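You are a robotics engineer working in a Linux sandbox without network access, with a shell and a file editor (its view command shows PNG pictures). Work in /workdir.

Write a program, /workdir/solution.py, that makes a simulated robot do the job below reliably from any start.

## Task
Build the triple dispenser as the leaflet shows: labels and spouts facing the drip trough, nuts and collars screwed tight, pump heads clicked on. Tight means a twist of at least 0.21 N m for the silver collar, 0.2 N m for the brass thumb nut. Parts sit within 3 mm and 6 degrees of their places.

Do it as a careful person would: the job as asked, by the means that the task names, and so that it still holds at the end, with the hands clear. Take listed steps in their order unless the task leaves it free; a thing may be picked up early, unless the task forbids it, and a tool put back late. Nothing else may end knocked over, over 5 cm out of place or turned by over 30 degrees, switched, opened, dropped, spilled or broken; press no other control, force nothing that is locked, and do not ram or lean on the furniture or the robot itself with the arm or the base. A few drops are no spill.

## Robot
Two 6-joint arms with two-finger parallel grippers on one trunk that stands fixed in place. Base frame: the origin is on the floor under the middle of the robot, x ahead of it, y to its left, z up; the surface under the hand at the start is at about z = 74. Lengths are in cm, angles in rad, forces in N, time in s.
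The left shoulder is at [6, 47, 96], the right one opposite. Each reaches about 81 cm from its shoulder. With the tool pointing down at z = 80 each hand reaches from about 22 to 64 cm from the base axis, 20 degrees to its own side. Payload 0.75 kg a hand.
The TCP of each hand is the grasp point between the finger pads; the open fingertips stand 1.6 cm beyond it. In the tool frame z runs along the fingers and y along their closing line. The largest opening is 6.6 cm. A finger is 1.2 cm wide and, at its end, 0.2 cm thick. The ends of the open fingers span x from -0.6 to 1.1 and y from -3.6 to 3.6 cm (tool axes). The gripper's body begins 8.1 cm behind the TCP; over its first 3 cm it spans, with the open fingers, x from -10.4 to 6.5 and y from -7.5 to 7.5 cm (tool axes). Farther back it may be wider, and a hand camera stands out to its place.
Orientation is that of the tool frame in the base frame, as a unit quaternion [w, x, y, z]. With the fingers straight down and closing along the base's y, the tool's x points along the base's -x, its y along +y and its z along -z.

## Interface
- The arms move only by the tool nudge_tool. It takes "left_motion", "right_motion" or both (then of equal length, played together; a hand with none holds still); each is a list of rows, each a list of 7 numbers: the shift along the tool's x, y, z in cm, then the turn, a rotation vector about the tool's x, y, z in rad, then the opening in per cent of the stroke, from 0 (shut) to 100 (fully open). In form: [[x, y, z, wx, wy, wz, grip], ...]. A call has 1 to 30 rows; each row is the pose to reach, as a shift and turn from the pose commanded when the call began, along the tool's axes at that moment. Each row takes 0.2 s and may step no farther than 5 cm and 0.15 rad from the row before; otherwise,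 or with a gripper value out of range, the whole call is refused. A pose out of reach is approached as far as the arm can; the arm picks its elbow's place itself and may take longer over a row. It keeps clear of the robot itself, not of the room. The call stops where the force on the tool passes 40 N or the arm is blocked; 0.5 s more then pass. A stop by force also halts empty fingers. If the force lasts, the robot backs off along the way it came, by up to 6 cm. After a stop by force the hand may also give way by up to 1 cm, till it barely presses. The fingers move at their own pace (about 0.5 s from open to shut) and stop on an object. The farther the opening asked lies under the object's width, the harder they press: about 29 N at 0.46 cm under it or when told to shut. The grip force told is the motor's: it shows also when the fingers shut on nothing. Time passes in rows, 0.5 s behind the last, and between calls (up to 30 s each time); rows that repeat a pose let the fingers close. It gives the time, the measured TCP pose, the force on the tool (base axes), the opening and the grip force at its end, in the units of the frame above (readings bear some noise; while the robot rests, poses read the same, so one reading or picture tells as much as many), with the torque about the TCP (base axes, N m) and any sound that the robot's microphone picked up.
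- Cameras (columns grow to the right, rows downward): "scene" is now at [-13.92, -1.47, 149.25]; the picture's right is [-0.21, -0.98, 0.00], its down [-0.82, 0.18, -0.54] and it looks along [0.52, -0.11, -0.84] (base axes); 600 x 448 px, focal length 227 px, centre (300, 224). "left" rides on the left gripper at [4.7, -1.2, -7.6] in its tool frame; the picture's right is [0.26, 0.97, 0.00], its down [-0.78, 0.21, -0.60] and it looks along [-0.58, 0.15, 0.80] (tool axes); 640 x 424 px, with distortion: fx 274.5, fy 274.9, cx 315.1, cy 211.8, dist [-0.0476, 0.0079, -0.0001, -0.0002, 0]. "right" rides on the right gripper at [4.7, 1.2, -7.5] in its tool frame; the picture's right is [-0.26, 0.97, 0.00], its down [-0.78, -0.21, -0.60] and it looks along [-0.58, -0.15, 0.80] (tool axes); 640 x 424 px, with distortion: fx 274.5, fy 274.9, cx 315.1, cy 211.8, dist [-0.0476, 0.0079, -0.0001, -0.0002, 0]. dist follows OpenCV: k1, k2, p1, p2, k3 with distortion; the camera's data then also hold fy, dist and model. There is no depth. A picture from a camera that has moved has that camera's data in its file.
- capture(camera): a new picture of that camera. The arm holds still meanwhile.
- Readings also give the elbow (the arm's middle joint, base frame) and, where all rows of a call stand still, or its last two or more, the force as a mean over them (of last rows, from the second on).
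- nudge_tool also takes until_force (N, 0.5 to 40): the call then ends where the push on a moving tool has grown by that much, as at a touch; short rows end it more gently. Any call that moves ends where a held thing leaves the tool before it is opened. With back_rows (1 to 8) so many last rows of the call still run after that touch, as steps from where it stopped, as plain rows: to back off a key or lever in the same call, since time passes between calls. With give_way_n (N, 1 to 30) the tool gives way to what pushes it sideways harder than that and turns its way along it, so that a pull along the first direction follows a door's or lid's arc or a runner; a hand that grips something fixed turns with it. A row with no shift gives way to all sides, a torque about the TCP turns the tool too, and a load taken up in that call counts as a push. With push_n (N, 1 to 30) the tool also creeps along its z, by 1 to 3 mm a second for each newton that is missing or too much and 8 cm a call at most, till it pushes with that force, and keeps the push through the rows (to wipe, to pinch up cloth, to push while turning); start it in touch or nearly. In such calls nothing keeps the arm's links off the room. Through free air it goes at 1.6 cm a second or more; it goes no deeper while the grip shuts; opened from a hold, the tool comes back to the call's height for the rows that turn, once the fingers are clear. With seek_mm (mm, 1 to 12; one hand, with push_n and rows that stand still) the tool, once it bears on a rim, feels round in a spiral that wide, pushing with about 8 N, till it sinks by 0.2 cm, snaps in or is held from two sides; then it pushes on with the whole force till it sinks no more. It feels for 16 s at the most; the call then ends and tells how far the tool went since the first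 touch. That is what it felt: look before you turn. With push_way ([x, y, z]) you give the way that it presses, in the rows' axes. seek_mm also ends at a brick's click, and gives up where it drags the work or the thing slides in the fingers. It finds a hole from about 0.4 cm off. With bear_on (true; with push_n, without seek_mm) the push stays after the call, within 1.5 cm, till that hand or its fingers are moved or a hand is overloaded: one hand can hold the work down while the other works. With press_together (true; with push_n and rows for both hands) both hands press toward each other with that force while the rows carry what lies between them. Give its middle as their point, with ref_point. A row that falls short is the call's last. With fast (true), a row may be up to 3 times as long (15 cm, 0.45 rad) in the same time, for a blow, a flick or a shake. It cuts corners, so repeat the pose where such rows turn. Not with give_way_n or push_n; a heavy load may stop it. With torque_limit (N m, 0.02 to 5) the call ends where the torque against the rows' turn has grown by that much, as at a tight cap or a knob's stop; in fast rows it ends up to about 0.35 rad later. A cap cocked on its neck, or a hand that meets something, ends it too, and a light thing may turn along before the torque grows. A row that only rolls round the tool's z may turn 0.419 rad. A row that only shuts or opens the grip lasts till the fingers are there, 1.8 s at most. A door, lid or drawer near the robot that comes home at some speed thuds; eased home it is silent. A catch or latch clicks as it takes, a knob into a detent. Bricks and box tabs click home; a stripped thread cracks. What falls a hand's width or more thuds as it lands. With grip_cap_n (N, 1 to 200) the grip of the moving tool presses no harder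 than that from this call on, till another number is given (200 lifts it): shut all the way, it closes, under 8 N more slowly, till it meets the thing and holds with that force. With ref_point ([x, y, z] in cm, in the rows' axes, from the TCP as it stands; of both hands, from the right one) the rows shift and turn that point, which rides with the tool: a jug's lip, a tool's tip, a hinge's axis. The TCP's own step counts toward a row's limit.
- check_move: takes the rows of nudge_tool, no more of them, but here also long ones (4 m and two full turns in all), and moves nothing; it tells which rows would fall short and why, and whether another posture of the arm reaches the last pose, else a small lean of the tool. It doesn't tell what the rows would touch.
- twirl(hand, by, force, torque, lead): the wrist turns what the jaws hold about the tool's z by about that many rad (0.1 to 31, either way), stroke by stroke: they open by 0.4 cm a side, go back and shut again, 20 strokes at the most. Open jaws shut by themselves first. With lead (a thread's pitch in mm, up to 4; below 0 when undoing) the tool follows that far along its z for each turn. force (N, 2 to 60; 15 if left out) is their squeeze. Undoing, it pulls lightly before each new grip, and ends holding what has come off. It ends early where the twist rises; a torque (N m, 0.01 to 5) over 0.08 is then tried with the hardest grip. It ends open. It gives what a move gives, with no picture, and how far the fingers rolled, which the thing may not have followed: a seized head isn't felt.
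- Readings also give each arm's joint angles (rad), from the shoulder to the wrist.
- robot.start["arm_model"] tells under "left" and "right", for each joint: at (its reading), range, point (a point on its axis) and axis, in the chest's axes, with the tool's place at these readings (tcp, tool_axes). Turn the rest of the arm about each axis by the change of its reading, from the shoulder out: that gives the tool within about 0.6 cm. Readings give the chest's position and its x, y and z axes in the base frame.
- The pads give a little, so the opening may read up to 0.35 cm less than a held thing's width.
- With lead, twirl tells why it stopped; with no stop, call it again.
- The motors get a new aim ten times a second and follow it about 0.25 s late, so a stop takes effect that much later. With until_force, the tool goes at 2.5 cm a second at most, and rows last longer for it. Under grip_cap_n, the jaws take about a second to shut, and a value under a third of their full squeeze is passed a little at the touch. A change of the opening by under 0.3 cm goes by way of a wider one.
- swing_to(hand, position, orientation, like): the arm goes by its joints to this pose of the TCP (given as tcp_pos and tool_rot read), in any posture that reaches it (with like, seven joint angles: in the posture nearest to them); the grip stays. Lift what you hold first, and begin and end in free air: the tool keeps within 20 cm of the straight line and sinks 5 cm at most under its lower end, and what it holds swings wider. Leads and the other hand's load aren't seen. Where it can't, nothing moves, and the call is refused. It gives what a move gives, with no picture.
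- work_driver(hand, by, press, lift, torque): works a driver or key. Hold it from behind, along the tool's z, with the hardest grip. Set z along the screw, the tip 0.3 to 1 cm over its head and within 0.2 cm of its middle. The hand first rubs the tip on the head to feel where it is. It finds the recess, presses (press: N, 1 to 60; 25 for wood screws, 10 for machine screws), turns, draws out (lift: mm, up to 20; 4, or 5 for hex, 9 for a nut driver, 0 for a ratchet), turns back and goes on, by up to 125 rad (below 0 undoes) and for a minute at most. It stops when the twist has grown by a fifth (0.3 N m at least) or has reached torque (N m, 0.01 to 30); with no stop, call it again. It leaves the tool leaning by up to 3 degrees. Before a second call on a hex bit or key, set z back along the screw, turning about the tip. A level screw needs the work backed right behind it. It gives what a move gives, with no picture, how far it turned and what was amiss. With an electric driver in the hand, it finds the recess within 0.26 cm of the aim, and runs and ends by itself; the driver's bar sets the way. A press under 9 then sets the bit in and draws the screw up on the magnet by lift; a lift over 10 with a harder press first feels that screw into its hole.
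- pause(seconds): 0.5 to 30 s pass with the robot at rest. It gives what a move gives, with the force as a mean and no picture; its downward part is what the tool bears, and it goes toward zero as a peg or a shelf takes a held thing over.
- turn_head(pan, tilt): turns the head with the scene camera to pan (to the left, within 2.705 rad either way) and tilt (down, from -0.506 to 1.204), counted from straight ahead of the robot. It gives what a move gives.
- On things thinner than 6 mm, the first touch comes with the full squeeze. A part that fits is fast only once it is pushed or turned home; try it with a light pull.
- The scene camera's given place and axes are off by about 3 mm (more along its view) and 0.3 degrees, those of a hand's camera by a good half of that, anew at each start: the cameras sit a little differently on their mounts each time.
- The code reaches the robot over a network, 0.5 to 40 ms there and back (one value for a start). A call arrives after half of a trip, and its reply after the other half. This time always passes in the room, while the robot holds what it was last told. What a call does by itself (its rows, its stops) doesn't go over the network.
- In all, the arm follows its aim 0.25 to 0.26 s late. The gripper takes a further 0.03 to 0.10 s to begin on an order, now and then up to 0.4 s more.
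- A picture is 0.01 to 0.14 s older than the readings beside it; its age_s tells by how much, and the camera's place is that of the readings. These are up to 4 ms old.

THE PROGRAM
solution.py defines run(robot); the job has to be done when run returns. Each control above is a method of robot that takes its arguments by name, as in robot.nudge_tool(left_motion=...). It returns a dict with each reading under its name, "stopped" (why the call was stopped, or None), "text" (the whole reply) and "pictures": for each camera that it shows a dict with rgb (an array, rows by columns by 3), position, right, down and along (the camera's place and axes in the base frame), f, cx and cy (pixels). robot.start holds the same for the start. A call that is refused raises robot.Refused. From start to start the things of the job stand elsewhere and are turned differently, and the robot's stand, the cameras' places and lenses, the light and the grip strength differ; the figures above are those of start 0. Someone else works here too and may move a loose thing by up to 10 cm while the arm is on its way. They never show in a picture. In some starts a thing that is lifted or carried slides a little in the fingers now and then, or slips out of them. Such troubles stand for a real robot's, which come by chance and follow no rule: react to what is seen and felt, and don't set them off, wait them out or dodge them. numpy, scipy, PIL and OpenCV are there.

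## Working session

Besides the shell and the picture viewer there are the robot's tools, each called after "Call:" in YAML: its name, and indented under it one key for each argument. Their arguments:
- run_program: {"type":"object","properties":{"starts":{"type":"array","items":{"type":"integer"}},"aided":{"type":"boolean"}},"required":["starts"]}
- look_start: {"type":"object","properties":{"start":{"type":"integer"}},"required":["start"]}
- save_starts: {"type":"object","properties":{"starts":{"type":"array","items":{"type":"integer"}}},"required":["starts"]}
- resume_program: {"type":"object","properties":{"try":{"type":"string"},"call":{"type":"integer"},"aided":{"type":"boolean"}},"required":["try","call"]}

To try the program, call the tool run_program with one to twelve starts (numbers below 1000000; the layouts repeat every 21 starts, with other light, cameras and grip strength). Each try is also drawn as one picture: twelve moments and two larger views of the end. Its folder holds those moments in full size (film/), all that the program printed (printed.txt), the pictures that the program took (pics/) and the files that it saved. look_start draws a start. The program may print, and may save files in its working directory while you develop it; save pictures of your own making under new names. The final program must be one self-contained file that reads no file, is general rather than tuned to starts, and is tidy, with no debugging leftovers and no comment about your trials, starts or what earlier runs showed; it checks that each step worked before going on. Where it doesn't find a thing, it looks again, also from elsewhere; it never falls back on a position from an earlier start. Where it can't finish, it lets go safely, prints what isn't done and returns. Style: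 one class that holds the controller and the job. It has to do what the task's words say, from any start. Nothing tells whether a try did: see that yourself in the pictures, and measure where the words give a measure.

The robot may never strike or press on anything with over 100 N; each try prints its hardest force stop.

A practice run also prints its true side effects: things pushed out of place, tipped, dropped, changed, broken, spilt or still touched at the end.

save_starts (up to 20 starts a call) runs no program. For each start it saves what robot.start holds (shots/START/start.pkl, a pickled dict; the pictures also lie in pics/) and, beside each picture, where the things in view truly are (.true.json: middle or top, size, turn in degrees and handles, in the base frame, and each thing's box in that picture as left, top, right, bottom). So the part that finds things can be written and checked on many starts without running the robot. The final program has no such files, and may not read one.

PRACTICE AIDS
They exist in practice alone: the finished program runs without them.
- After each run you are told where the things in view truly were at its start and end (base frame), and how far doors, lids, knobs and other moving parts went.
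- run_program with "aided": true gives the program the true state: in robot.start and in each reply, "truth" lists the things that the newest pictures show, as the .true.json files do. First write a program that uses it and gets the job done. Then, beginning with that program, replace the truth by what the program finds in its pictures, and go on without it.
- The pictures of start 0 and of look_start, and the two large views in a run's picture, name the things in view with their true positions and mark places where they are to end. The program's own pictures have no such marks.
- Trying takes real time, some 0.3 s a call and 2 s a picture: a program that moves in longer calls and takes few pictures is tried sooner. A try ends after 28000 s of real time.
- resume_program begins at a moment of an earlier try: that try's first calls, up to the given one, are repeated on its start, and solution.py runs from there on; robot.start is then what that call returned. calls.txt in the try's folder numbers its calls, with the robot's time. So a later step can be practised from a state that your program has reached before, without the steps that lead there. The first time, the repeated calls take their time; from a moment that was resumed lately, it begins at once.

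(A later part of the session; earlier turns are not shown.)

```bash
cd /workdir; cat src/j_see.py; diff src/f_world.py src_027/f_world.py
```

```text
    # -------------------------------------------------------------- looking

    @staticmethod
    def eyeing(hand, spot, distance, pitch, yaw):
        """The tool pose from which a hand's camera has a spot in the free part of its picture, and the camera's place."""
        eye = np.array([4.72, -1.24 * side_of(hand), -7.58])
        rot = pitched(0, 0, 0, pitch, yaw)[:3, :3]
        T = pose(spot - rot @ (eye + distance * np.array([-0.28, 0.08 * side_of(hand), 0.957])), rot)
        return T, apply(T, eye)

    def free_hands(self):
        return [hand for hand in HANDS if self.world.load(hand) is None]

    def viewpoint(self, spot, distance, normals=(UP,), part=None):
        """A hand and a tool pose whose camera has a free view of a spot, from the side of one of the normals."""
        options = []
        for hand in self.free_hands():
            for yaw in np.radians(np.arange(-180, 180, 20)):
                for pitch in np.radians(np.arange(-20, 41, 15)):
                    T, eye = self.eyeing(hand, spot, distance, pitch, yaw)
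                    facing = max(normal @ (eye - spot) / distance for normal in normals)
                    if facing > 0.3:
                        cost = 4 * (1 - facing) + strain(hand, T, 59.5)
                        options.append((cost, (cost, hand, T, eye)))

        def cost_of(option):
            cost, hand, T, eye = option
            line = spot + np.outer(np.linspace(0.12, 1, 25), eye - spot)
            hidden = Room(self.world, hand, [part]).distance(line, table=False).min() < 0.8
            return cost + 3 * hidden if np.min(Room(self.world, hand).clearance([T], OPEN)) > 2.5 else np.inf

        chosen = cheapest(options, cost_of)[1]
        return None if chosen is None else chosen[1:3]

    def watch(self, hand, spot, busy):
        """Sets a hand's camera on a spot from the side, clear of the other hand at its pose busy."""
        room, self.watching = Room(self.world, hand, extra=[(SWEPT, busy)]), None
        options = [(0.12 * (distance - 30) + 3 * abs(pitch - 0.8) + 1.5 * abs(yaw - 1.05),
                    self.eyeing(hand, spot, distance, pitch, -side_of(hand) * yaw)[0])
                   for distance in (30, 34, 38, 43) for pitch in (0.8, 0.6, 0.4) for yaw in (1.05, 1.3, 0.8, 1.9)]
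        now = self.world.tool(hand)
        options += [(cost - 0.8, now) for cost, T in options if norm(gap(now, T) * (1, 1, 1, 25, 25, 25)) < 7.5]
        for _, T in sorted(options, key=lambda option: option[0]):
            if (T is now or strain(hand, T, 59.5) < 1.5) and np.min(room.clearance([T], OPEN)) > 2.9:
                if T is not now:
                    if self.route(hand, T)[0] > 0:
                        continue
                    self.grip[hand] = 100.0
                    self.travel(hand, T)
                self.watching = hand
                return

    def look_from(self, hand, T):
        self.grip[hand] = 100.0
        self.travel(hand, T)
        return self.capture(hand)

    def survey(self):
        """Finds the table and the rack, learns the errors of both arms, and gives views of the whole table."""
        world = self.world
        for hand in HANDS:
            self.anchor(hand)
            self.follow(hand, [parked(hand)], 3.6)
            world.learn_mount(self.robot.capture(camera=hand)["pictures"][hand], hand)
        self.take(self.robot.turn_head(pan=0.0, tilt=0.9))
        scene = self.capture("scene")
        world.table = table_outline(scene)
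        for name, area in (("rack", WHOLE_TABLE), ("leaflet", (60, 92, -35, 35))):
            found = Search(world, [scene], area).find(KINDS[name])
            if not found:
                raise Trouble(f"the {name} is not to be seen")
            world.add(KINDS[name], found[0][1])
        rack, views = world.parts[0], [scene]
        self.rack = rack
        world.observe(scene, world.parts)
        for hand in HANDS:
            side = side_of(hand)
            view = self.look_from(hand, pitched(world.place(rack)[0, 3] - 9, 15 * side, 103, 0.0, -0.26 * side))
            world.observe(view, [rack], world.register(view, [rack], 0.13))
            views += [view] + self.sweep(hand, world.parts)
        return views

    def sweep(self, hand, parts, shift=0.0):
        """Views from all over one hand's half of the table."""
        views, side = [], side_of(hand)
        for x, y, pitch in SWEEP:
            views.append(self.look_from(hand, pitched(x, (y + shift) * side, 103, pitch, -0.26 * side)))
            self.world.observe(views[-1], parts, self.world.register(views[-1], parts))
        return views

    def take_stock(self, views):
        """Adds the missing things that the views show; gives the names of those not found, and doubtful finds."""
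        world, doubtful = self.world, []
        for stock in STOCK:
            for view in views:
                world.aim(view)
            search = Search(world, views)
            for name in stock:
                missing = stock[name] - len(world.named(name))
                rest = pose(1.4 * UP * (name == "bar"))
                for score, T in search.find(KINDS[name], missing, [rest])[:missing] if missing else ():
                    if score < 1:
                        doubtful += [(Part(KINDS[name], None), T)] * bool(score > 0.3)
                        continue
                    new = [world.add(KINDS[name], T)]
                    if name == "stand":
                        new += [world.add(KINDS["pump"], T @ pose((x, 0, STAND - FLANGE)), new[0], SEATED) for x in HOLES]
                    if name == "bar":
                        new.append(world.add(KINDS["rest"], T @ inv(rest)))
                    for part in new:
                        search.leave_out(part.shape, world.place(part))
            for view in views:
                world.observe(view, world.parts, world.register(view, world.parts) if stock is STOCK[0] else ())
        for view in views:
            world.aim(view)
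            world.read_labels(view)
        return [name for stock in STOCK for name in stock if len(world.named(name)) < stock[name]], doubtful

    def jolt(self, part, share=1.0):
        """Allows for a load's slide and swing between the pads, and for its spin where they hold it by something round."""
        T = self.world.place(part) @ pose(part.grip.spot)
        self.world.loosen(part, share * np.array([0.08, 0.01, 0.14, 0.004, 0.04, 0.004]), pose(T[:3, 3], self.world.tool(part.parent)[:3, :3]))
        self.world.loosen(part, (0, 0, 0, 0, 0, share * 0.08 * (len(part.grip.ways) > 2)), T)

    def look(self, hand, part=None):
        """Fits what a hand's camera shows, loads included; tells whether a part is where it is thought to be."""
        world = self.world
        view = self.view = self.capture(hand)
        held = [thing for thing in world.parts if thing.parent in HANDS]
        family = [] if part is None else world.family(part)
        standing_parts = [thing for thing in world.parts if thing not in held + self.lost]
        hints = dict(world.register(view, standing_parts, 0.025))
        there = True
        if part is not None:
            T = hints.get(part, world.place(part))
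            seems = T @ inv(world.place(part))
            edges = [outline(view, kin.shape, seems @ world.place(kin), world.blockers(view, kin)) for kin in family]
            score, at = slide(view, part.kind, T, 1.0, 0.12, [np.concatenate(column) for column in zip(*edges)])
            there = score > 0.35
            for kin in family:
                hints[kin] = at @ inv(world.place(part)) @ world.place(kin)
        for thing in held:
            self.jolt(thing, 0.08)
            score, seems = world.probe(view, thing)
            if thing.parent == hand and score < 0.65:
                better, at = world.probe_widely(view, thing)
                if better > max(score + 0.1, 0.3):
                    thing.local = inv(world.tool(hand)) @ at
                    self.jolt(thing, 0.7)
                    score, seems = world.probe(view, thing)
            if score > 0.3:
                hints[thing] = seems
        parts = [thing for thing in standing_parts + held if there or thing not in family]
        found = world.observe(view, parts, [hint for hint in hints.items() if hint[0] in parts])
        if part is None:
            return True
        faint = part.kind.paint == "white" or part.kind.fall_of(world.place(part))
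        return there and max(found.get(kin, (0,))[0] for kin in family) > (0.2 if faint else 0.3)

    def check(self, hand, part):
        """Makes sure with a hand's camera that a part is where it is thought to be."""
        if not self.look(hand, part):
            self.lose(part)
            raise self.missed(part, f"the {part.name} is not where it should be")

    def missed(self, part, how):
        """The trouble of not meeting a part; from the second time in a row it has to be sought."""
        part.doubts += 1
        if part.doubts > 1:
            self.lose(part)
        return Trouble(how)

    def views_of(self, part, T, distances):
        """Views of a lost part at T, from above and then from the side, or into an end if it lies."""
        world, views, spot = self.world, [], apply(T, part.shape.middle)
        others = [thing for thing in world.parts if thing not in world.family(part)]
        ways = [T[:3, 2], -T[:3, 2]] if abs(T[2, 2]) < 0.9 else [np.array([0, -np.sign(spot[1]), 0])]
        for distance, normals in zip(distances, ([UP], [0.85 * UP + 0.53 * way for way in ways])):
            where = self.viewpoint(spot, distance, normals, part)
            if where is not None:
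                views.append(self.look_from(*where))
                world.observe(views[-1], others, world.register(views[-1], others, 0.025))
        return views

    def sightings(self, part, views, floor, spot=None, reach=0.0):
        """Likely (score, pose) of a lost part on a floor, around a spot or anywhere, best first."""
        area = WHOLE_TABLE if spot is None else (spot[0] - reach, spot[0] + reach, spot[1] - reach, spot[1] + reach)
        rests = [pose()] + [pose(1.4 * UP)] * (part.name == "bar") + [fall.rest for fall in part.kind.falls if part.dropped]
        return Search(self.world, views, area, self.world.family(part), floor).find(part.kind, 1, rests)

    def in_place(self, part, views):
        """Score and pose of a lost part where it is thought to be, or caught on the way into its seat; over 1 it is there."""
        world, seat = self.world, part.seat
        search, poses, span = Search(world, views, without=world.family(part)), [world.place(part)], 1.0
        if seat is not None and part.parent is seat.parent:
            span = np.clip(0.3 * part.kind.length, 0.4, 1.0)
            if part.turned < 3:
                poses = [standing(*self.seat_of(seat)[:2, 3], yaw_of(poses[0]), self.seat_of(seat)[2, 3] + level)
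                         for level in (seat.thread, *seat.catches)]
        finds = [search.confirm(part.kind, T, 0.12, span) for T in poses]
        return max(((edge * max(search.shows_paint(part.kind, T), 0.4) / 0.22, T) for edge, T in finds), key=lambda find: find[0])

    def seek(self, part):
        """Finds a lost part again: where it should be, then nearby, then all over the table, then on the rack."""
        world, spot = self.world, self.world.place(part)[:3, 3]
        others, size = [thing for thing in world.parts if thing not in world.family(part)], part.kind.size
        views = self.views_of(part, world.place(part), (34, 28))
        score, T = self.in_place(part, views)
        best = 0.0, None, None, None
        if score > 1 and (part.parent is not None or not part.dropped):
            if part.doubts < 3 or part.name in FURNITURE:
                return self.regain(part, T, part.parent, views)
            best, part.dropped = (1.5 / (part.doubts - 1), T, part.parent, views[:]), bool(part.kind.falls)
        places = [(None, TABLE, spot)]
        places += [(hand, TABLE, None) for hand in sorted(self.free_hands(), key=lambda hand: -side_of(hand) * spot[1])]
        places += [(None, TABLE + level, world.place(self.rack)[:3, 3]) for level in (DECK, PLATE) if part.name not in FURNITURE]
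        for hand, floor, around in places:
            if hand is not None:
                views += self.sweep(hand, others)
            for score, T in self.sightings(part, views, floor, around, 14 + size)[:2]:
                closer = self.views_of(part, T, [14 + 1.5 * size] * 2) if score > 0.25 and (score < 1 or part.dropped) else []
                if closer:
                    score, T = (self.sightings(part, closer, floor, apply(T, part.shape.middle), 5 + size) + [(0, T)])[0]
                if score > 1:
                    return self.regain(part, T, None, views + closer)
                if closer and score > max(best[0], 0.7 if T[2, 2] > 0.9 else 0.5):
                    best = score, T, None, views + closer
        if best[0]:
            return self.regain(part, *best[1:])
        part.dropped = bool(part.kind.falls)
        raise Trouble(f"the {part.name} is not to be found")

    def regain(self, part, T, parent, views):
        world = self.world
        world.put(part, T, parent, FALLEN if part.kind.fall_of(T) else STANDING)
        self.lost.remove(part)
        part.dropped = False
        with world.looking_back():
            world.observe(views[-1], [thing for thing in world.parts if thing not in self.lost])
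        if part.seat is not None and self.height(part, part.seat) > part.seat.thread + 0.3:
            part.seat.filled = False
        if parent is None:
            part.faces[:] = 0
            for view in views:
                world.read_labels(view)

    def label_known(self, bottle):
        """Looks at a bottle's sides till the label's is known, and makes that side its front."""
        world = self.world
        for looks in range(3):
            first, second = np.sort(bottle.faces)[:1:-1]
            if (first > 0.4 and first > second + 0.4) or (first > -0.2 and second < -0.3):
                side = int(bottle.faces.argmax())
                bottle.local, bottle.faces = spins(bottle.local, 4)[side], np.array([3.0, -1, -1, -1])
                return True
            T = world.place(bottle)
            normals = [-side[:3, 1] for side, seen in zip(spins(T, 4), bottle.faces) if seen > min(-0.3, second - 0.01)]
            where = self.viewpoint(apply(T, (0, 0, 4.5)), 22 + 4 * looks, normals, bottle)
            if where is None or looks == 2:
                return False
            self.grip[where[0]] = 100.0
            self.travel(*where)
            self.check(where[0], bottle)
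            world.read_labels(self.view)
27,28d26
< SPOUT = [Shape().line((*a, 1.85), (*b, 1.85), pitch=0.04) for a, b in (
<     ((-0.35, -1.5), (-0.35, -4.3)), ((0.35, -1.5), (0.35, -4.3)), ((-0.28, -4.4), (0.28, -4.4)))]
320,328d317
< 
<     def follow_spout(self, view, head):
<         """Turns a head to where the view shows its spout, if that is clearly not where it is thought to point."""
<         T, angles, scores = self.place(head), np.linspace(-0.7, 0.7, 141), []
<         slack = [(np.r_[0.03 * T[:3, 0], 0, 0, 0], 2), (np.r_[0.04 * T[:3, 1], 0, 0, 0], 3)]
<         for angle in angles:
<             at = T @ pose(rot=turn((0, 0, angle)))
<             scores.append(np.prod([0.1 + match(view, outline(view, edge, at), slack, T[:3, 3])[0] for edge in SPOUT]) ** (1 / 3))
<         return angles[np.argmax(scores)], max(scores), max(scores[66:75])
```

```bash
cd /workdir; cat src/k_hand.py
```

```text
    # -------------------------------------------------------------- picking up and setting down

    def source(self, part):
        """The station at which a part lies."""
        T = self.world.place(part)
        poses = spins(T, 24 if part.kind.alike == 0 and abs(T[2, 2]) > 0.9 else 1)
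        return Station(self.world, part, poses, max(part.seat.catches[0] + 1.4, HOVER) if part.parent else HOVER, True)

    def grasp(self, part, hold, source, lift=True):
        """Shuts a hand on a part, and lifts it."""
        world, hand, grip = self.world, hold.hand, hold.grip
        planned = world.place(part)
        tool = inv(planned) @ source.best(hold)[1] @ hold.tool
        part.misses.append((hand, planned @ tool))
        self.grip[hand] = 100 * grip.opening / OPEN
        self.travel(hand, shifted(planned @ tool, UP * HOVER))
        world.loosen(part, (0.15, 0.15, 0, 0, 0, 0.02) if part.parent is None else SEATED)
        for heights in ((HOVER - 0.7, 0.55), ()):
            self.check(hand, part)
            if norm(gap(planned, world.place(part))[:3]) > 1.5:
                raise Trouble(f"the {part.name} stands elsewhere")
            goal = world.place(part) @ tool
            goal = shifted(goal, UP * max(TABLE - 0.05 - apply(goal, np.vstack(finger_hulls(grip.opening)))[:, 2].min(), 0))
            if heights:
                self.sink(hand, [shifted(goal, UP * height) for height in heights], 0.5)
        self.settle(hand, goal, apply(inv(tool), grip.spot), 0.08)
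        if world.tool(hand)[2, 3] - goal[2, 3] > grip.room - 0.15:
            raise self.missed(part, f"the fingers do not get around the {part.name}")
        if abs(self.set_grip(hand, 0) - grip.width + 0.05) > 0.45:
            self.set_grip(hand, grip.opening)
            raise self.missed(part, f"the {part.name} was not caught")
        T, tool = world.place(part), world.tool(hand)
        part.origin, part.misses, part.doubts, part.turned = (T, part.parent), [], 0, 0.0
        if lift:
            T = stepped(T, np.r_[0, 0, 0, gap(T @ hold.lifted, T @ hold.tool)[3:]], apply(T, grip.spot))
        world.put(part, shifted(T, -tool[:3, 1] * apply(inv(tool) @ T, grip.spot)[1]), hand, np.zeros(6))
        world.loosen(part, (0.08, 0.03, 0.05, 0.015, 0.02, 0.02), tool)
        part.grip = grip
        if lift:
            self.rise(hand, source.rise)

    def goal_for(self, part, T, height=0.0):
        """The tool's pose that holds its load at a height over T, turned as little as the load's shape allows."""
        now = self.world.place(part)
        spin = wrap(yaw_of(inv(T) @ now), 2 * np.pi / part.kind.alike if part.kind.alike else 1e-9)
        T = T @ pose(rot=turn((0, 0, yaw_of(inv(T) @ now) - spin)))
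        return shifted(T, UP * height) @ inv(part.local)

    def handiest(self, part, poses, height):
        """The one of the poses to which the load is best brought from a height over it."""
        hold = Hold(part.parent, part.grip, inv(part.local), inv(part.local))
        T = Station(self.world, part, poses, height).best(hold)[1]
        return min(poses, key=lambda T: strain(hold.hand, shifted(T @ hold.tool, UP * height), 60.4)) if T is None else T

    def release(self, part, T, parent=None):
        """Opens the hand on a part that now stands at T."""
        hand = part.parent
        self.relax(hand)
        self.world.put(part, T, parent, STANDING if parent is None else SEATED)
        self.set_grip(hand, part.grip.loose)

    def set_down(self, part, poses):
        hand, T = part.parent, self.handiest(part, poses, 1.8)
        self.travel(hand, shifted(T, 1.8 * UP) @ inv(part.local))
        self.look(hand)
        for height in (-0.25, -0.7):
            if self.lower(part, T, height):
                break
        now = self.world.place(part)
        self.release(part, standing(*apply(now, part.shape.middle)[:2], yaw_of(now)))
        if T[2, 2] < 0.99:
            self.follow(hand, [self.world.tool(hand) @ pose(-2.5 * UP)], 0.3, False)
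        self.rise(hand)

    def right(self, part):
        """Tips a fallen part toward upright and lets go; if it lies awkwardly, it is first laid down handier."""
        world, source, fall = self.world, self.source(part), part.kind.fall_of(self.world.place(part))
        holds = [hold for hold in holds_of(part.kind, CARRYING, fall) if hold.hand in self.free_hands()]
        spots = roomy_spots(world, part)
        goals = [Station(world, part, [spot @ part.shape.tilted(fall.axis * tilt) for spot in spots]) for tilt in fall.onward]
        goals = goals or [self.target(part, part.seat)]

        def plan(start):
            plans = ((*best_hold(holds, [start, goal]), goal) for goal in goals)
            return next((found for found in plans if found[1] is not None), (np.inf, None, None))

        cost, hold, goal = plan(source)
        if cost > 10:
            lying = [spot @ fall.rest for spot in spots]
            later = [plan(Station(world, part, [T], picking=True))[0] for T in lying]
            stops = [(then, (then, Station(world, part, [T]))) for then, T in zip(later, lying) if then < cost - 4]
            total, stop = cheapest(stops, lambda stop: stop[0] + 0.3 * best_hold(holds, [source, stop[1]])[0])
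            if total < cost - 2:
                hold, goal = best_hold(holds, [source, stop[1]])[1], stop[1]
        if hold is None:
            raise Trouble(f"the fallen {part.name} is out of reach")
        part.local = source.best(hold)[1]
        self.grasp(part, hold, source)
        if fall.onward or goal not in goals:
            self.set_down(part, [goal.best(hold)[1]])
            part.dropped = True
            self.lose(part)

    def put_by(self, part, hands=HANDS, keep_out=(), target=None):
        """Moves a part to a free spot on the table from which one of the hands takes it easily, to a target if that is known."""
        world, source, holds = self.world, self.source(part), holds_of(part.kind)
        spots = free_spots(world, part, keep_out)
        grips = np.array([T[:3, 3] for T, _ in spots]).reshape(-1, 3) + UP * (part.kind.grips[0].spot[2] + HOVER)
        first = np.min([np.maximum(reach_cost(hand, grips), best_hold([hold for hold in holds if hold.hand == hand], [source])[0])
                        for hand in HANDS], 0)
        later = np.min([reach_cost(hand, grips) for hand in hands], 0)
        own = 0.015 * np.linalg.norm(grips - world.place(part)[:3, 3], axis=1) + [0.12 * max(4.5 - left, 0) ** 2 for _, left in spots]
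        onward, plans = [hold for hold in holds_of(part.kind, FITTING) if hold.hand in hands], {}

        def cost_of(k):
            station = Station(world, part, spins(spots[k][0], 2 if part.kind.alike == 2 else 24))
            cost, hold = best_hold(holds, [source, station])
            if hold is None:
                return np.inf
            plans[k] = hold, station
            again = Station(world, part, spins(station.best(hold)[1], 1 if part.kind.alike else 24), picking=True)
            return 0.5 * cost + own[k] + best_hold(onward, [again] + [target] * (target is not None), 12)[0]

        bounds = 0.5 * first + later + own + 0.6
        order = np.argsort(bounds)
        chosen = cheapest([(bounds[k], k) for k in np.r_[order[:30], order[30:1500:21]]], cost_of)[1]
        if chosen is None:
            raise Trouble(f"there is no way to move the {part.name}")
        hold, station = plans[chosen]
        self.grasp(part, hold, source)
        self.set_down(part, station.poses)

    # -------------------------------------------------------------- fitting

    def seat_of(self, seat):
        return self.world.place(seat.parent) @ seat.local

    def target(self, part, seat):
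        """The station at which a part is fitted."""
        return Station(self.world, part, spins(self.seat_of(seat), part.kind.alike or 24), seat.catches[0] + 1.2)

    def nearest_hand(self, seat):
        left, right = (norm(self.seat_of(seat)[:2, 3] - SHOULDER[hand][:2]) for hand in HANDS)
        return "right" if right < max(left, 57) else "left"

    def height(self, part, seat):
        return self.world.place(part)[2, 3] - self.seat_of(seat)[2, 3]

    def lower(self, part, T, height, speed=0.2):
        """Lowers the load to a height over the pose T; tells whether it came to bear on something."""
        levels = np.linspace(self.world.place(part)[2, 3] - T[2, 3], height, 5)[1:]
        touched = self.sink(part.parent, [self.goal_for(part, T, level) for level in levels], speed, learn=False)
        self.jolt(part, 1.0 if touched else 0.4)
        return touched

    def witness(self, hand):
        """The other hand's camera looks at what a hand is doing on the rack."""
        if self.watching == other(hand):
            self.world.loosen(self.rack, (0.05, 0.05, 0, 0, 0, 0.003))
            self.check(other(hand), self.rack)

    def align(self, part, seat, height):
        """Holds the load exactly over its seat, by what both cameras show of the two."""
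        hand = part.parent
        for again in range(3):
            if again < 2:
                self.witness(hand)
            self.look(hand)
            goal = self.goal_for(part, self.seat_of(seat), height)
            miss = gap(self.world.place(part), goal @ part.local)
            if norm(miss[3:5]) > 0.3:
                raise Trouble(f"the {part.name} has swung in the fingers")
            if norm(miss[:2]) < 0.07 and abs(miss[5]) < 0.008 and abs(miss[2]) < 0.3 and norm(miss[3:5]) < 0.03:
                break
            self.settle(hand, goal, part.local[:3, 3], 0.06)

    def wiggle(self, part, seat, radius, depth):
        """Lowers the load by a depth in small circles, so that it finds its way in."""
        hand, targets = part.parent, []
        goal = self.goal_for(part, self.seat_of(seat), self.height(part, seat))
        twist = radius / max(part.kind.length, 4) * (part.kind.alike > 0)
        for k in range(1, 31):
            size, angle = min(0.3 + k / 25, 1, (30 - k) / 4), k * np.pi / 3.3
            step = size * np.r_[radius * np.cos(angle), radius * np.sin(angle), 0, 0, 0, twist * np.sin(0.62 * angle)]
            step[2] = -depth * min(k / 24, 1)
            targets.append(joints_for(hand, within_reach(hand, self.world.as_read(hand, stepped(goal, step)))))
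        self.drive(hand, targets, False, until_force=30)
        self.world.loosen(self.rack, (0.1, 0.1, 0, 0, 0, 0.006))
        self.jolt(part)

    def passes(self, part, seat, level):
        """Lowers the load till it is under a level; false if it bears on something before."""
        if self.height(part, seat) > level + 2.2:
            first = self.height(part, seat) - 0.9
            if self.lower(part, self.seat_of(seat), first) or not self.seems_in(part, seat, first + 0.6):
                return False
            self.lower(part, self.seat_of(seat), level + 0.5, 0.5)
        for beyond in (0.35, 0.7):
            touched = self.lower(part, self.seat_of(seat), level - beyond)
            if touched or self.height(part, seat) < level - 0.15:
                break
        return self.height(part, seat) < level

    def peck(self, part, seat, level):
        """Brings down a long load that has gone in with one end only, by moving it toward either end."""
        hand, home = part.parent, seat.local
        for along in (0.45, -0.45):
            self.rise(hand, 0.35, 0.4)
            seat.local = home @ pose((along, 0, 0))
            self.trim(hand, self.goal_for(part, self.seat_of(seat), self.height(part, seat)), part.local[:3, 3], 0.15)
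            self.passes(part, seat, level)
            if self.ends_in(part, seat):
                return True
        return False

    def ends_in(self, part, seat):
        """Looks whether both ends of a long load are inside its seat's rim, so that it sinks home once it is let go."""
        self.witness(part.parent)
        self.look(part.parent)
        return self.height(part, seat) + part.kind.length * abs(self.world.place(part)[2, 0]) < seat.catches[-1] - 0.35

    def seems_in(self, part, seat, level):
        """Looks whether the load is upright in its seat and under a level, and has not just given way in the fingers."""
        self.look(part.parent)
        self.witness(part.parent)
        miss = gap(self.world.place(part), self.goal_for(part, self.seat_of(seat)) @ part.local)
        return -miss[2] < level and norm(miss[:2]) < 1.0 and norm(miss[3:5]) < 0.22

    def enter(self, part, seat, catch, level):
        """Gets the load past a height at which it may catch and on to a level, each try with a slightly different aim."""
        hand, is_long = part.parent, part.kind.length > 5
        for attempt, (x, y, twist) in enumerate(AIMS):
            size = 0.12 * (1 + 0.7 * (seat.failures % 2))
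            seat.local = pose(seat.spot) @ standing(size * x, size * y, size * twist / part.kind.length * (part.kind.alike > 1 or part.name in BOTTLES), 0)
            self.align(part, seat, catch + 0.65)
            if not self.lower(part, self.seat_of(seat), catch + 0.25):
                self.trim(hand, self.goal_for(part, self.seat_of(seat), self.height(part, seat)), part.local[:3, 3], 0.04)
            if is_long and attempt % 2:
                self.wiggle(part, seat, 0.2, 0.9)
            is_in = self.passes(part, seat, level)
            if part.name == "trough" and self.height(part, seat) < catch - 0.3:
                is_in = self.ends_in(part, seat) or self.peck(part, seat, level)
            if not is_in:
                self.wiggle(part, seat, 0.25 + 0.15 * (attempt % 2), 0.4)
                is_in = self.passes(part, seat, level)
                if part.name == "trough" and self.height(part, seat) < catch - 0.3:
                    is_in = self.ends_in(part, seat)
            if is_in and seat.thread and catch == seat.catches[-1]:
                is_in = self.seems_in(part, seat, level + 0.03 * attempt)
            if is_in:
                break
            self.rise(hand, max(catch + 0.8 - self.height(part, seat), 0.6) + 0.8 * is_long)
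        else:
            seat.failures += 1
            raise Trouble(f"the {part.name} does not go in")
        seat.local = pose(seat.spot)

    def insert(self, part, seat):
        """Lowers the load into its seat and lets go of it there."""
        hand, over = part.parent, seat.catches[0] + 1.2
        seat.local, self.snapped = pose(seat.spot), False
        T = self.handiest(part, spins(self.seat_of(seat), part.kind.alike or 24), over)
        self.travel(hand, shifted(T, UP * over) @ inv(part.local))
        self.watch(other(hand), T[:3, 3] + UP * seat.catches[0], T @ inv(part.local))
        for catch in seat.catches:
            if self.height(part, seat) > catch + 1.5:
                self.lower(part, self.seat_of(seat), catch + 0.9, 0.5)
            self.enter(part, seat, catch, seat.thread + 0.3 if catch == seat.catches[-1] else catch - 0.35)
        for depth in (0.35, 0.7, 1.1, 1.5):
            self.lower(part, self.seat_of(seat), seat.thread - depth)
            if self.snapped or not seat.clicks:
                break
        self.release(part, self.goal_for(part, self.seat_of(seat), seat.thread) @ part.local, seat.parent)
        self.rise(hand, seat.catches[0] + 0.5 if part.name == "collar" else HOVER)
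        seat.filled = self.snapped or not seat.clicks
        self.world.loosen(part, (0, 0, 0, 0, 0, 0.1 * seat.clicks))
        self.check(hand, part)
        if not seat.filled or (seat.failures < 3 and self.sits_wrong(part, seat)):
            seat.filled, seat.failures = False, seat.failures + 1
            raise Trouble(f"the {part.name} does not sit right")

    def sits_wrong(self, part, seat):
        """Whether the last view shows a head turned aside, or a part stuck above the floor of its pocket."""
        world = self.world
        if seat.clicks:
            return abs(wrap(yaw_of(world.place(part)) - yaw_of(world.place(self.rack)))) > 0.065
        if part.name not in ("trough", "grid") + BOTTLES:
            return False
        with world.on_trial():
            world.loosen(part, (0.1, 0.1, 0.25, 0.005, 0.025, 0), world.place(part))
            world.observe(self.view, world.parts, [(part, world.probe(self.view, part)[1])])
            height = self.height(part, seat)
        return height > (0.3 if part.name in BOTTLES else 0.18)

    def fetch(self, part, seat):
        """Picks a part up in a way that suits its seat, by way of a handier spot if need be."""
        holds = holds_of(part.kind, FITTING)
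        target = self.target(part, seat)
        costs = {hand: best_hold([hold for hold in holds if hold.hand == hand], [target])[0] for hand in HANDS}
        least = min(costs.values())
        if least == np.inf:
            raise Trouble(f"the place of the {part.name} is out of reach")
        for detour in (4.0, 6.0, np.inf):
            if part.name not in BOTTLES or self.label_known(part):
                source = self.source(part)
                cost, hold = best_hold(holds, [source, target], np.inf if part.name == "pump" else least + detour)
                if hold is not None and (cost < least + detour or part.name == "pump"):
                    return self.grasp(part, hold, source)
            if part.name != "pump":
                self.uncover(part)
                self.put_by(part, [hand for hand in HANDS if costs[hand] < least + 1.2], target=target)
        raise Trouble(f"the {part.name} cannot be brought to its place")

    # -------------------------------------------------------------- screwing

    def around(self, hand, part, roll, above=0.0):
        """The upright tool pose, with the last joint at roll, whose pads flank a threaded part."""
        T = pose(self.world.place(part)[:3, 3] + UP * (TIP + 0.3 + above), DOWN)
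        q = joints_for(hand, self.world.as_read(hand, T))
        return T @ pose(rot=turn((0, 0, roll - q[5]))) @ pose((-0.05, 0, 0))

    def stroke(self, hand, part, seat, by, force, pace, limit):
        """Grips a threaded part, turns it and lets go; tells whether the twist reached the limit."""
        world, grip = self.world, part.kind.grips[0]
        if abs(self.joints(hand)[5] + by) > ROLL + 0.1:
            self.roll(hand, -np.sign(by) * ROLL)
        world.loosen(self.rack, (0.15, 0.15, 0, 0, 0, 0.008))
        self.check(hand, self.rack)
        goal = self.around(hand, part, self.joints(hand)[5])
        self.settle(hand, goal, np.zeros(3))
        if world.tool(hand)[2, 3] - goal[2, 3] > 0.55:
            raise self.missed(part, f"the fingers do not get around the {part.name}")
        if abs(self.set_grip(hand, 0, force) - grip.width + 0.1) > 0.4:
            raise self.missed(part, f"the {part.name} was not caught on its thread")
        part.doubts = 0
        if part.turned < 5 and by > 0:
            self.follow(hand, [shifted(world.tool(hand), -UP * (0.1 + seat.pitch / 2))], 0.4, False, until_force=30)
        start = self.joints(hand)[5]
        stopped = self.roll(hand, start + by, pace, torque_limit=limit)
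        turned = self.joints(hand)[5] - start
        sunk = min(seat.pitch * turned / (2 * np.pi), max(self.height(part, seat), 0))
        part.turned, part.local = part.turned + turned, shifted(part.local, -UP * sunk)
        world.loosen(part, (0, 0, sunk / 3, 0, 0, 0))
        self.set_grip(hand, grip.width + 1.5)
        if hand in self.adrift:
            self.anchor(hand)
        self.trim(hand, self.around(hand, part, self.joints(hand)[5]), np.zeros(3), 0.35)
        return "torque" in stopped

    def screw(self, part, seat):
        """Runs a threaded part down, fast at first, and tightens it with the hardest grip."""
        hand = self.nearest_hand(seat)
        self.grip[hand] = 100 * (part.kind.grips[0].width + 1.5) / OPEN
        self.travel(hand, self.around(hand, part, -ROLL, HOVER))
        self.watch(other(hand), self.seat_of(seat)[:3, 3], self.around(hand, part, 0))
        self.witness(hand)
        self.look(hand)
        self.sink(hand, [self.around(hand, part, -ROLL, above) for above in (HOVER - 0.7, 0)], 0.5)
        travel, tight = 2 * np.pi * seat.thread / seat.pitch, False
        for _ in range(int(travel / ROLL / 2) + 7):
            if part.turned < travel - 8.5:
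                binds = self.stroke(hand, part, seat, 2 * ROLL, 200 if part.turned > 5 else 15, 0.41, 0.18)
            else:
                binds = self.stroke(hand, part, seat, 2 * ROLL, 200, 0.19, 0.18)
            if binds or part.turned > travel + 2:
                tight = any(self.stroke(hand, part, seat, 0.7, 200, 0.05, limit) for limit in TIGHT)
                if tight:
                    break
        self.rise(hand, HOVER + 2)
        self.witness(hand)
        self.look(hand)
        if not tight or self.height(part, seat) > 0.35:
            raise Trouble(f"the {part.name} does not get tight")
```

```bash
cd /workdir; cat src/l_job.py; cat src/i_ctrl.py
```

```text
    # -------------------------------------------------------------- the job

    def persist(self, action, *args):
        """Tries an action anew after each trouble."""
        for left in range(9, -1, -1):
            try:
                self.mend()
                return action(*args)
            except Trouble as trouble:
                self.recover(trouble)
                if not left:
                    raise

    def mend(self):
        """Finds lost parts again, frees the hands and stands up parts that have fallen over."""
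        world = self.world
        for _ in range(7):
            while self.lost:
                self.seek(self.lost[0])
            for part in world.parts:
                if part.parent in HANDS and part.name != "pump":
                    self.put_down(part)
            fallen = [part for part in world.parts if part.parent is None and part.kind.fall_of(world.place(part))]
            if not fallen:
                return
            self.right(fallen[0])
        raise Trouble(f"the {fallen[0].name} does not stay upright")

    def recover(self, trouble):
        """Tells of a trouble and takes the hands away from what they were at."""
        print(f"Trouble: {trouble}.")
        for hand in HANDS:
            if self.world.load(hand) is None and self.grip[hand] == 0:
                self.set_grip(hand, self.world.readings[hand].width + 1.0)
            if hand != self.watching and self.world.tool(hand)[2, 3] < TABLE + 22:
                self.rise(hand, HOVER)

    def rack_home(self):
        """Where the rack has to stand for the arms to reach all its seats from straight above."""
        yaw = np.copysign(np.pi / 2, yaw_of(self.world.place(self.rack)))
        for x in np.arange(35, 41, 0.5):
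            home = standing(x, np.sqrt(55.3 ** 2 - (x - 6) ** 2) - 54, yaw) @ pose((0, -ROW, 0))
            if self.world.from_edge(apply(home, self.rack.shape.skin)[:, :2]).min() > 2.5:
                break
        return home

    def in_the_way(self, thing, lane, margin):
        """The things on the table that a thing would come near on a lane."""
        world = self.world
        room = Room(world, None, world.parts, [(thing.shape, T) for T in lane[1:]])
        return [part for part in world.parts if part is not thing and part.parent is None
                and room.distance(apply(world.place(part), part.shape.skin), table=False).min() < margin]

    def shove(self, thing, home, margin=1.5):
        """Clears a lane and slides a big thing along it."""
        drags = 0
        for _ in range(14):
            T = self.world.place(thing)
            way = gap(T, home)
            if norm(way[:2]) < 1.3 + 0.4 * drags and abs(way[5]) < 0.12 + 0.03 * drags:
                return
            lane = [stepped(T, way * share) for share in np.linspace(0, 1, 7)]
            blocking = [part for part in self.in_the_way(thing, lane, margin) if part.name not in FURNITURE + ("bar",)]
            if blocking:
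                part = max(blocking, key=lambda part: part.shape.box[1][2])
                self.put_by(part, ["right"] if part.name in ("collar", "head") else HANDS, [(thing.shape, at) for at in lane])
            else:
                self.drag(thing, lane)
                drags += 1
        raise Trouble(f"the {thing.name} does not get to its place")

    def uncover(self, part):
        """Slides the pumps' stand aside if it keeps the hands from a part, and draws a far bar nearer on its rest."""
        world = self.world
        stand, rest = world.named("stand")[0], world.named("rest")[0]
        if norm(gap(stand.local, world.place(part))[:2]) < 22:
            for radius, bearable in ((3.6, 6), (8.5, 19)):
                self.ease(part, stand, [shifted(self.stand_at, radius * way[:3, 0]) for way in spins(pose(), 12)], bearable)
        if part.name == "bar" and norm(gap(world.place(rest), world.place(part))[:2]) < 1.5:
            self.ease(part, part, [shifted(world.place(part) @ pose((by, 0, 0)), (-1.5, 0, 0)) for by in (-4, 4)], 5)

    def ease(self, part, thing, poses, bearable):
        """If a part is hard to pick up, slides a thing to the pose that helps most."""
        def effort(T):
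            local, thing.local = thing.local, T
            cost = best_hold(holds_of(part.kind), [self.source(part)])[0]
            thing.local = local
            return min(cost, 20)

        if effort(thing.local) > bearable:
            options = [(effort(thing.local) - 1.5, None)]
            for T in poses:
                blocking = [near for near in self.in_the_way(thing, [T, T], 0.6) if near.name != "rest" or thing is not part]
                if not any(near is part or near.name in FURNITURE for near in blocking):
                    options.append((effort(T) + len(blocking), T))
            T = min(options, key=lambda option: option[0])[1]
            if T is not None:
                self.shove(thing, T, 0.6)

    def drag(self, thing, lane):
        """Slides a thing along a lane, as far as one hand can."""
        world, source = self.world, self.source(thing)
        for count in (7, 4, 2):
            hold = best_hold(holds_of(thing.kind, SLIDING), [source] + [Station(world, thing, [T], picking=True) for T in lane[1:count]])[1]
            if hold is not None:
                break
        else:
            raise Trouble(f"the {thing.name} is out of reach")
        self.grasp(thing, hold, source, False)
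        hand, tools = hold.hand, [shifted(T, 0.2 * UP) @ inv(thing.local) for T in lane[1:count]]
        self.follow(hand, tools, 0.5, False, until_force=30)
        for _ in range(2):
            miss = gap(world.tool(hand), tools[-1]) * (1, 1, 0, 0, 0, 1)
            if norm(miss[:2]) > 0.7 or abs(miss[5]) > 0.06:
                beyond = miss * min(0.7, 1.2 / norm(miss[:2]))
                self.follow(hand, [stepped(tools[-1], beyond)], 0.4, False, until_force=30)
        now = world.place(thing)
        self.release(thing, standing(*now[:2, 3], yaw_of(now), lane[0][2, 3]))
        self.rise(hand)
        self.grip[hand] = 100.0
        self.rise(hand, 7.0)
        world.loosen(thing, (0.5, 0.5, 0, 0, 0, 0.1))
        self.check(hand, thing)

    def fit(self, part, seat):
        part.seat = seat
        if part.parent is not seat.parent or not seat.filled:
            if part.parent not in HANDS:
                self.fetch(part, seat)
            self.insert(part, seat)
        if seat.thread:
            self.screw(part, seat)
        part.fitted = True

    def fill(self, name, seats):
        """Fits the parts of a name into the seats, pairing them from right to left."""
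        world = self.world
        parts = sorted(world.named(name), key=lambda part: world.place(part)[1, 3])
        for part, seat in zip(parts, sorted(seats, key=lambda seat: self.seat_of(seat)[1, 3])):
            self.persist(self.fit, part, seat)

    def find_parts(self):
        """Looks over the table, and again from elsewhere while parts are missing."""
        views = self.survey()
        for shift in (-5, 5, None):
            with self.world.looking_back():
                missing, doubtful = self.take_stock(views)
            if not missing:
                return
            if shift is not None:
                views = views[:1] + [view for hand in HANDS for view in self.sweep(hand, self.world.parts, shift)]
                views += [view for part, T in doubtful for view in self.views_of(part, T, [14 + 1.5 * part.kind.size] * 2)]
        raise Trouble("not found: " + ", ".join(missing))

    def assemble(self):
        world, rack = self.world, self.rack
        bottles = [world.named(name)[0] for name in BOTTLES]
        self.stand_at = world.place(world.named("stand")[0])
        self.persist(self.shove, rack, self.rack_home())
        self.fill("trough", [Seat(rack, (0, GUTTER, POCKET), [PLATE - POCKET])])
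        self.fill("grid", [Seat(world.named("trough")[0], (0, 0, 0.28), [2.27])])
        pockets = [Seat(rack, (k * PITCH, ROW, POCKET), [PLATE - POCKET]) for k in (-1, 0, 1)]
        for name, seat in sorted(zip(BOTTLES, pockets), key=lambda pair: self.seat_of(pair[1])[1, 3]):
            self.fill(name, [seat])
        self.fill("sleeve", [Seat(rack, (x, ROW, PLATE), [ROD_TOP - PLATE]) for x in (-ROD, ROD)])
        self.fill("bar", [Seat(rack, (0, ROW, DECK - BAR), [POCKET + BOTTLE - DECK + BAR, ROD_TOP - DECK + BAR])])
        self.fill("nut", [Seat(rack, (x, ROW, DECK), [ROD_TOP - DECK], 0.78, 0.125) for x in (-ROD, ROD)])
        self.fill("pump", [Seat(bottle, (0, 0, BOTTLE - FLANGE), [FLANGE, 2.55]) for bottle in bottles])
        self.fill("collar", [Seat(bottle, (0, 0, 11.2), [4.75, 3.1, 1.55], 0.85, 0.4) for bottle in bottles])
        self.fill("head", [Seat(bottle, (0, 0, 14.95), [1.0], clicks=True) for bottle in bottles])
        self.persist(self.return_stand)

    def return_stand(self):
        """Slides the pumps' stand back if it has been moved far."""
        for stand in self.world.named("stand"):
            if self.stand_at is not None and norm(gap(self.stand_at, self.world.place(stand))[:2]) > 4.2:
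                self.shove(stand, self.stand_at, 0.6)

    def put_down(self, part):
        """Puts a load where it is safe: a pump back into its stand, anything else on a free spot nearby."""
        world, stand = self.world, self.world.named("stand")[0]
        if part.name == "pump":
            taken = [pump.local[0, 3] for pump in world.family(stand)[1:]]
            x = max(HOLES, key=lambda x: min((abs(x - at) for at in taken), default=0))
            self.insert(part, Seat(stand, (x, 0, STAND - FLANGE), [FLANGE]))
        else:
            self.set_down(part, roomy_spots(world, part))

    def empty(self, hand):
        """Puts a hand's load down, at the worst straight under the hand."""
        part = self.world.load(hand)
        if part is not None:
            with suppress(Trouble):
                self.put_down(part)
        if self.world.load(hand) is not None:
            now = self.world.tool(hand)
            self.sink(hand, [shifted(now, UP * (TABLE - self.world.place(part)[2, 3] - 0.5))], 0.4)
            self.release(part, self.world.place(part))
            self.rise(hand)

    def work(self):
        """Does the job, clears the hands and tells what is not done."""
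        try:
            self.find_parts()
            self.assemble()
        except (Trouble, self.robot.Refused) as trouble:
            print(f"Giving up: {trouble}.")
        for action, *args in ((self.empty, "left"), (self.empty, "right"), (self.return_stand,), (self.park, "left"), (self.park, "right")):
            with suppress(Trouble, self.robot.Refused):
                action(*args)
        left = {name: count - sum(part.fitted for part in self.world.named(name)) for name, count in NEEDED.items()}
        undone = [f"{count} x {name}" for name, count in left.items() if count]
        print("Not fitted: " + ", ".join(undone) if undone else "The dispenser is built.")


# ------------------------------------------------------------------ the controller and the job

class Trouble(Exception):
    """A step did not work."""


def pitched(x, y, z, pitch=0.0, yaw=0.0):
    """A tool pose with the fingers down, pitched forward and then turned."""
    return pose((x, y, z), turn((0, 0, yaw)) @ turn((0, -pitch, 0)) @ DOWN)


def parked(hand):
    return pitched(27, 51 * side_of(hand), 106, 0.0, -0.26 * side_of(hand))


SWEEP = ((27, 18, -0.1), (50, 21, 0.0), (52, 43, 0.0), (39, 45, -0.1), (27, 43, -0.1))
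SMALLEST = np.array([0.0015, 0.003, 0.003, 0.0012, 0.0012, 0.002])
AIMS = ((0, 0, 0), (0, 0, 0), (0, 0, 1), (0, 0, -1), (1, 0, 0), (-1, 0, 0), (0, 1, 0), (0, -1, 0))
TOUCH, ROLL, TIGHT = 4.5, 2.75, (0.27, 0.22)


class Builder:
    """Moves the arms, keeps track of the parts and builds the dispenser."""

    def __init__(self, robot):
        self.robot, self.world = robot, World()
        self.aim, self.grip, self.view = {}, {hand: 100.0 for hand in HANDS}, None
        self.learned = {hand: np.zeros((2, 6)) for hand in HANDS}
        self.ways = {hand: np.zeros(6) for hand in HANDS}
        self.adrift, self.lost, self.snapped = set(HANDS), [], False
        self.rack = self.stand_at = self.watching = None
        self.take(robot.start)

    # -------------------------------------------------------------- talking to the robot

    def take(self, reply):
        for hand in HANDS:
            self.world.note(hand, Reading(hand, reply))
        return self.listen(reply)

    def listen(self, reply):
        """Keeps track of whether the last click was that of a part snapping on, not off."""
        sounds = re.findall("snap|pop", "".join(re.findall("^heard.*", reply.get("text", ""), re.MULTILINE)))
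        self.snapped = sounds[-1] == "snap" if sounds else self.snapped
        return reply

    def joints(self, hand):
        return self.world.readings[hand].joints

    def command(self, hand, q, way):
        """The command that brings to q joints that move this way (+1, -1) or rest (0)."""
        steady, friction = lag_of(q)
        forth, back = self.learned[hand]
        return np.clip(q + steady + (forth + back) / 2 + way * np.maximum(friction + (forth - back) / 2, 0), *STOPS)

    def anchor(self, hand):
        """Makes the commanded pose exactly known again, in free air."""
        self.ways[hand] = np.zeros(6)
        q = self.command(hand, self.joints(hand), 0)
        T = tool_at(hand, q)
        like = np.insert(q * (-1, 1, 1, -1, 1, -1) if hand == "left" else q, 2, 0.0)
        try:
            self.take(self.robot.swing_to(hand=hand, position=T[:3, 3].tolist(), like=like.tolist(),
                                          orientation=np.roll(Rotation.from_matrix(T[:3, :3]).as_quat(), 1).tolist()))
            self.aim[hand] = T
            self.adrift.discard(hand)
        except self.robot.Refused:
            self.aim.setdefault(hand, self.world.readings[hand].pose)

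    def send(self, hand, steps, **options):
        """Plays steps from the commanded pose; notices a lost load and a stop that was not asked for."""
        rows = [[*map(float, step), self.grip[hand]] for step in steps]
        aims = [self.aim[hand] @ pose(step[:3], turn(step[3:])) for step in [np.zeros(6)] + list(steps)]
        reply = self.take(self.robot.nudge_tool(**{hand + "_motion": rows}, **options))
        stopped, part, q = reply["stopped"] or "", self.world.load(hand), self.joints(hand)
        self.aim[hand] = aims[-1]
        if stopped:
            self.adrift.add(hand)
            self.ways[hand] = np.zeros(6)
            self.aim[hand] = nearest_on(aims, tool_at(hand, q)) if "row's line" in stopped else tool_at(hand, q + lag_of(q)[0])
        if part is not None and ("left the tool" in stopped or self.world.readings[hand].width < part.grip.width - 0.55):
            self.lose(part)
            raise Trouble(f"the {part.name} slipped from the fingers")
        if stopped and not options:
            raise Trouble(f"the {hand} arm was {stopped}")
        return reply

    def play(self, hand, aims, **options):
        """Commands the poses one after the other, with more rows where a step is too long."""
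        poses, last = [], self.aim[hand]
        for T in aims:
            step = gap(last, T)
            count = int(max(norm(step[:3]) / 4.8, norm(step[3:]) / 0.14)) + 1
            poses += [stepped(last, step * (k + 1) / count) for k in range(count)]
            last = T
        for first in range(0, len(poses), 30):
            back = inv(self.aim[hand])
            reply = self.send(hand, [gap(np.eye(4), back @ T) for T in poses[first:first + 30]], **options)
            if reply["stopped"]:
                break
        return reply

    def roll(self, hand, to, pace=0.41, **options):
        """Turns the last joint alone toward an angle, by pace a row."""
        angle = np.clip(to - self.joints(hand)[5], -29.9 * pace, 29.9 * pace)
        angles = np.linspace(0, angle, int(abs(angle) / pace) + 2)[1:]
        return self.send(hand, np.outer(angles, np.eye(6)[5]), **options)["stopped"] or ""

    def relax(self, hand):
        """Takes the push off the tool where it stands."""
        self.ways[hand] = np.zeros(6)
        self.drive(hand, [self.joints(hand)], False, until_force=38)

    def set_grip(self, hand, width, force=200):
        self.grip[hand] = float(np.clip(100 * width / OPEN, 0, 100))
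        self.play(hand, [self.aim[hand]] * 3, grip_cap_n=force)
        return self.world.readings[hand].width

    def capture(self, camera):
        return self.world.view(self.listen(self.robot.capture(camera=camera))["pictures"][camera], camera)

    def lose(self, part):
        """Notes that a part has to be sought; a lost load is first thought to be under the hand."""
        world = self.world
        part = part.parent if part.parent in world.named("stand") else part
        T, seat = world.place(part), part.seat
        if part.parent in HANDS or part.kind.fall_of(T):
            part.dropped = bool(part.kind.falls)
        if part.parent in HANDS:
            if seat is not None and norm(gap(T, self.seat_of(seat))[:2]) < 1.3:
                world.put(part, self.goal_for(part, self.seat_of(seat), seat.thread) @ part.local, seat.parent)
            elif norm(gap(T, part.origin[0])[:2]) < 1.0:
                world.put(part, *part.origin)
            else:
                world.put(part, standing(*apply(T, part.shape.middle)[:2], yaw_of(T)))
        if part not in self.lost:
            self.lost.append(part)

    # -------------------------------------------------------------- moving

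    def drive(self, hand, targets, learn=True, **options):
        """Takes the joints through the targets, leading each by its sag and friction."""
        q, aims, ways = self.joints(hand), [], np.sign(self.ways[hand]) / 2
        for target in targets:
            moves = np.abs(target - q) > SMALLEST
            ways = np.where(moves, np.sign(target - q), ways)
            q = np.where(moves, target, q)
            aims.append(tool_at(hand, self.command(hand, q, ways)))
        self.ways[hand] = ways
        reply = self.play(hand, aims, **options)
        if learn and not reply["stopped"] and self.world.readings[hand].force[2] < TOUCH:
            short = q - self.joints(hand)
            if np.abs(short).max() > 0.025:
                self.adrift.add(hand)
            else:
                short = np.clip(short, -0.01, 0.01) * (0.4, 0.5, 0.5, 0.25, 0.25, 0.25)
                self.learned[hand] = np.clip(self.learned[hand] + short * [ways == 1, ways == -1], -0.015, 0.015)
        return reply

    def follow(self, hand, tools, speed, learn=True, **options):
        """Moves the tool through true poses, easing in and out; speed in cm a row."""
        reads = [self.world.readings[hand].pose] + [self.world.as_read(hand, T) for T in tools]
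        steps = [gap(a, b) for a, b in zip(reads, reads[1:])]
        marks = np.r_[0, np.cumsum([max(norm(s[:3]), 30 * norm(s[3:]), 1e-6) for s in steps])]
        ramp_rows = 3 if speed > 1 else 1
        count = int(np.ceil(marks[-1] / speed)) + ramp_rows - 1
        pace = np.minimum(np.minimum(np.arange(1, count + 1), np.arange(count, 0, -1) * 0.7) / ramp_rows, 1)
        targets = []
        for at in np.cumsum(pace) / pace.sum() * marks[-1]:
            k = min(np.searchsorted(marks, at - 1e-9) - 1, len(steps) - 1)
            T = stepped(reads[k], steps[k] * (at - marks[k]) / (marks[k + 1] - marks[k]))
            targets.append(joints_for(hand, within_reach(hand, T)))
        return self.drive(hand, targets, learn, **options)

    def route(self, hand, goal):
        """The lowest way to a true pose that keeps clear of everything, and how much room it lacks."""
        part = self.world.load(hand)
        load = None if part is None else apply(part.local, part.shape.skin)
        width = max(self.world.readings[hand].width, self.grip[hand] * OPEN / 100)
        room, best = Room(self.world, hand), (np.inf, None)
        arm = Room(self.world, hand, self.world.parts + [BODY], self.world.arm(other(hand)))
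        start = within_reach(hand, self.world.tool(hand))
        for tools in chain(routes(hand, start, goal), room.detours(start, goal, width, load)):
            free = np.minimum(*room.clearance(tools, width, load))
            steps = np.arange(len(tools))
            wanted = np.minimum(np.minimum(free[0] - 0.2 + 0.5 * steps, free[-1] - 0.2 + 0.5 * steps[::-1]), 2.3)
            apart = np.minimum(*arm.clearance(tools, width, load, False))
            lack = max((wanted - free).max(), 4 * (min(apart[0] - 0.2, 2.8) - apart.min()))
            best = min(best, (lack, tools), key=lambda option: option[0])
            if lack <= 0:
                break
        return best

    def travel(self, hand, goal):
        """Takes the tool to a true pose, slowly where there is little room; the other arm is parked if it is in the way."""
        if hand in self.adrift:
            self.anchor(hand)
        if hand == self.watching:
            self.watching = None
        lack, tools = self.route(hand, goal)
        if lack > 0 and side_of(hand) * self.world.tool(other(hand))[1, 3] > -44:
            self.park(other(hand))
            lack, tools = self.route(hand, goal)
        if lack > 2.1:
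            raise Trouble(f"the {hand} arm has no free way")
        self.follow(hand, tools[1:], 3.6 if lack < 1.2 else 1.2)
        if hand in self.adrift:
            self.anchor(hand)
            self.follow(hand, [goal], 1.0)
        if self.world.load(hand) is not None:
            self.jolt(self.world.load(hand))

    def park(self, hand):
        self.watching = None
        lack, tools = self.route(hand, parked(hand))
        if lack > 3:
            raise Trouble(f"the {hand} arm has no free way back")
        self.follow(hand, tools[1:], 3.6)

    def rise(self, hand, height=HOVER, speed=0.8):
        """Lifts the tool straight up."""
        now = self.world.tool(hand)
        self.follow(hand, [shifted(now, UP * up) for up in np.linspace(0, height, 5)[1:]], speed)

    def guard(self, hand):
        """A change of the force that the joints' friction does not reach in the arm's posture."""
        return float(np.interp(self.joints(hand)[2] - CRANK, (0.6, 1.6), (25, 14)))

    def sink(self, hand, tools, speed, press=0.0, learn=True):
        """Moves through true poses; tells whether the tool came to bear on something, and then eases off."""
        stopped = self.follow(hand, tools, speed, learn, until_force=min(self.guard(hand) + press, 38))["stopped"]
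        touched = bool(stopped) or self.world.readings[hand].force[2] > TOUCH
        if touched:
            self.relax(hand)
        return touched

    def trim(self, hand, goal, point, within=0.07):
        """Brings a point of the tool over its place at the goal pose, and turns the tool right, by the wrist."""
        for _ in range(4):
            now, q = self.world.tool(hand), self.joints(hand)
            miss = np.r_[(apply(goal, point) - apply(now, point))[:2], gap(now, goal)[5]]
            if norm(miss[:2]) < within and abs(miss[2]) < max(0.007, within / 12):
                break
            change = np.linalg.solve(jacobian(hand, q, apply(tool_at(hand, q), point))[[0, 1, 5], 3:], miss)
            change = np.r_[0, 0, 0, np.clip(change, -0.05, 0.05)]
            run_up = -0.008 * np.sign(change) * (np.abs(change) > SMALLEST) * (np.abs(change) < 0.007)
            self.drive(hand, [q + run_up] * 2 * bool(run_up.any()) + [q + change])

    def settle(self, hand, goal, point, within=0.07):
        """Brings the tool to a goal close by, exactly over it and about at its height."""
        for _ in range(3):
            miss = gap(self.world.tool(hand), goal)
            if abs(miss[2]) < 0.2 and norm(miss[3:5]) < 0.025 and norm(miss[:2]) < 0.4:
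                break
            if hand in self.adrift:
                self.anchor(hand)
            if self.sink(hand, [goal], 0.4):
                goal = shifted(goal, 0.12 * UP)
                self.rise(hand, 0.3, 0.4)
                self.trim(hand, goal, point, within)
        self.trim(hand, goal, point, within)
```

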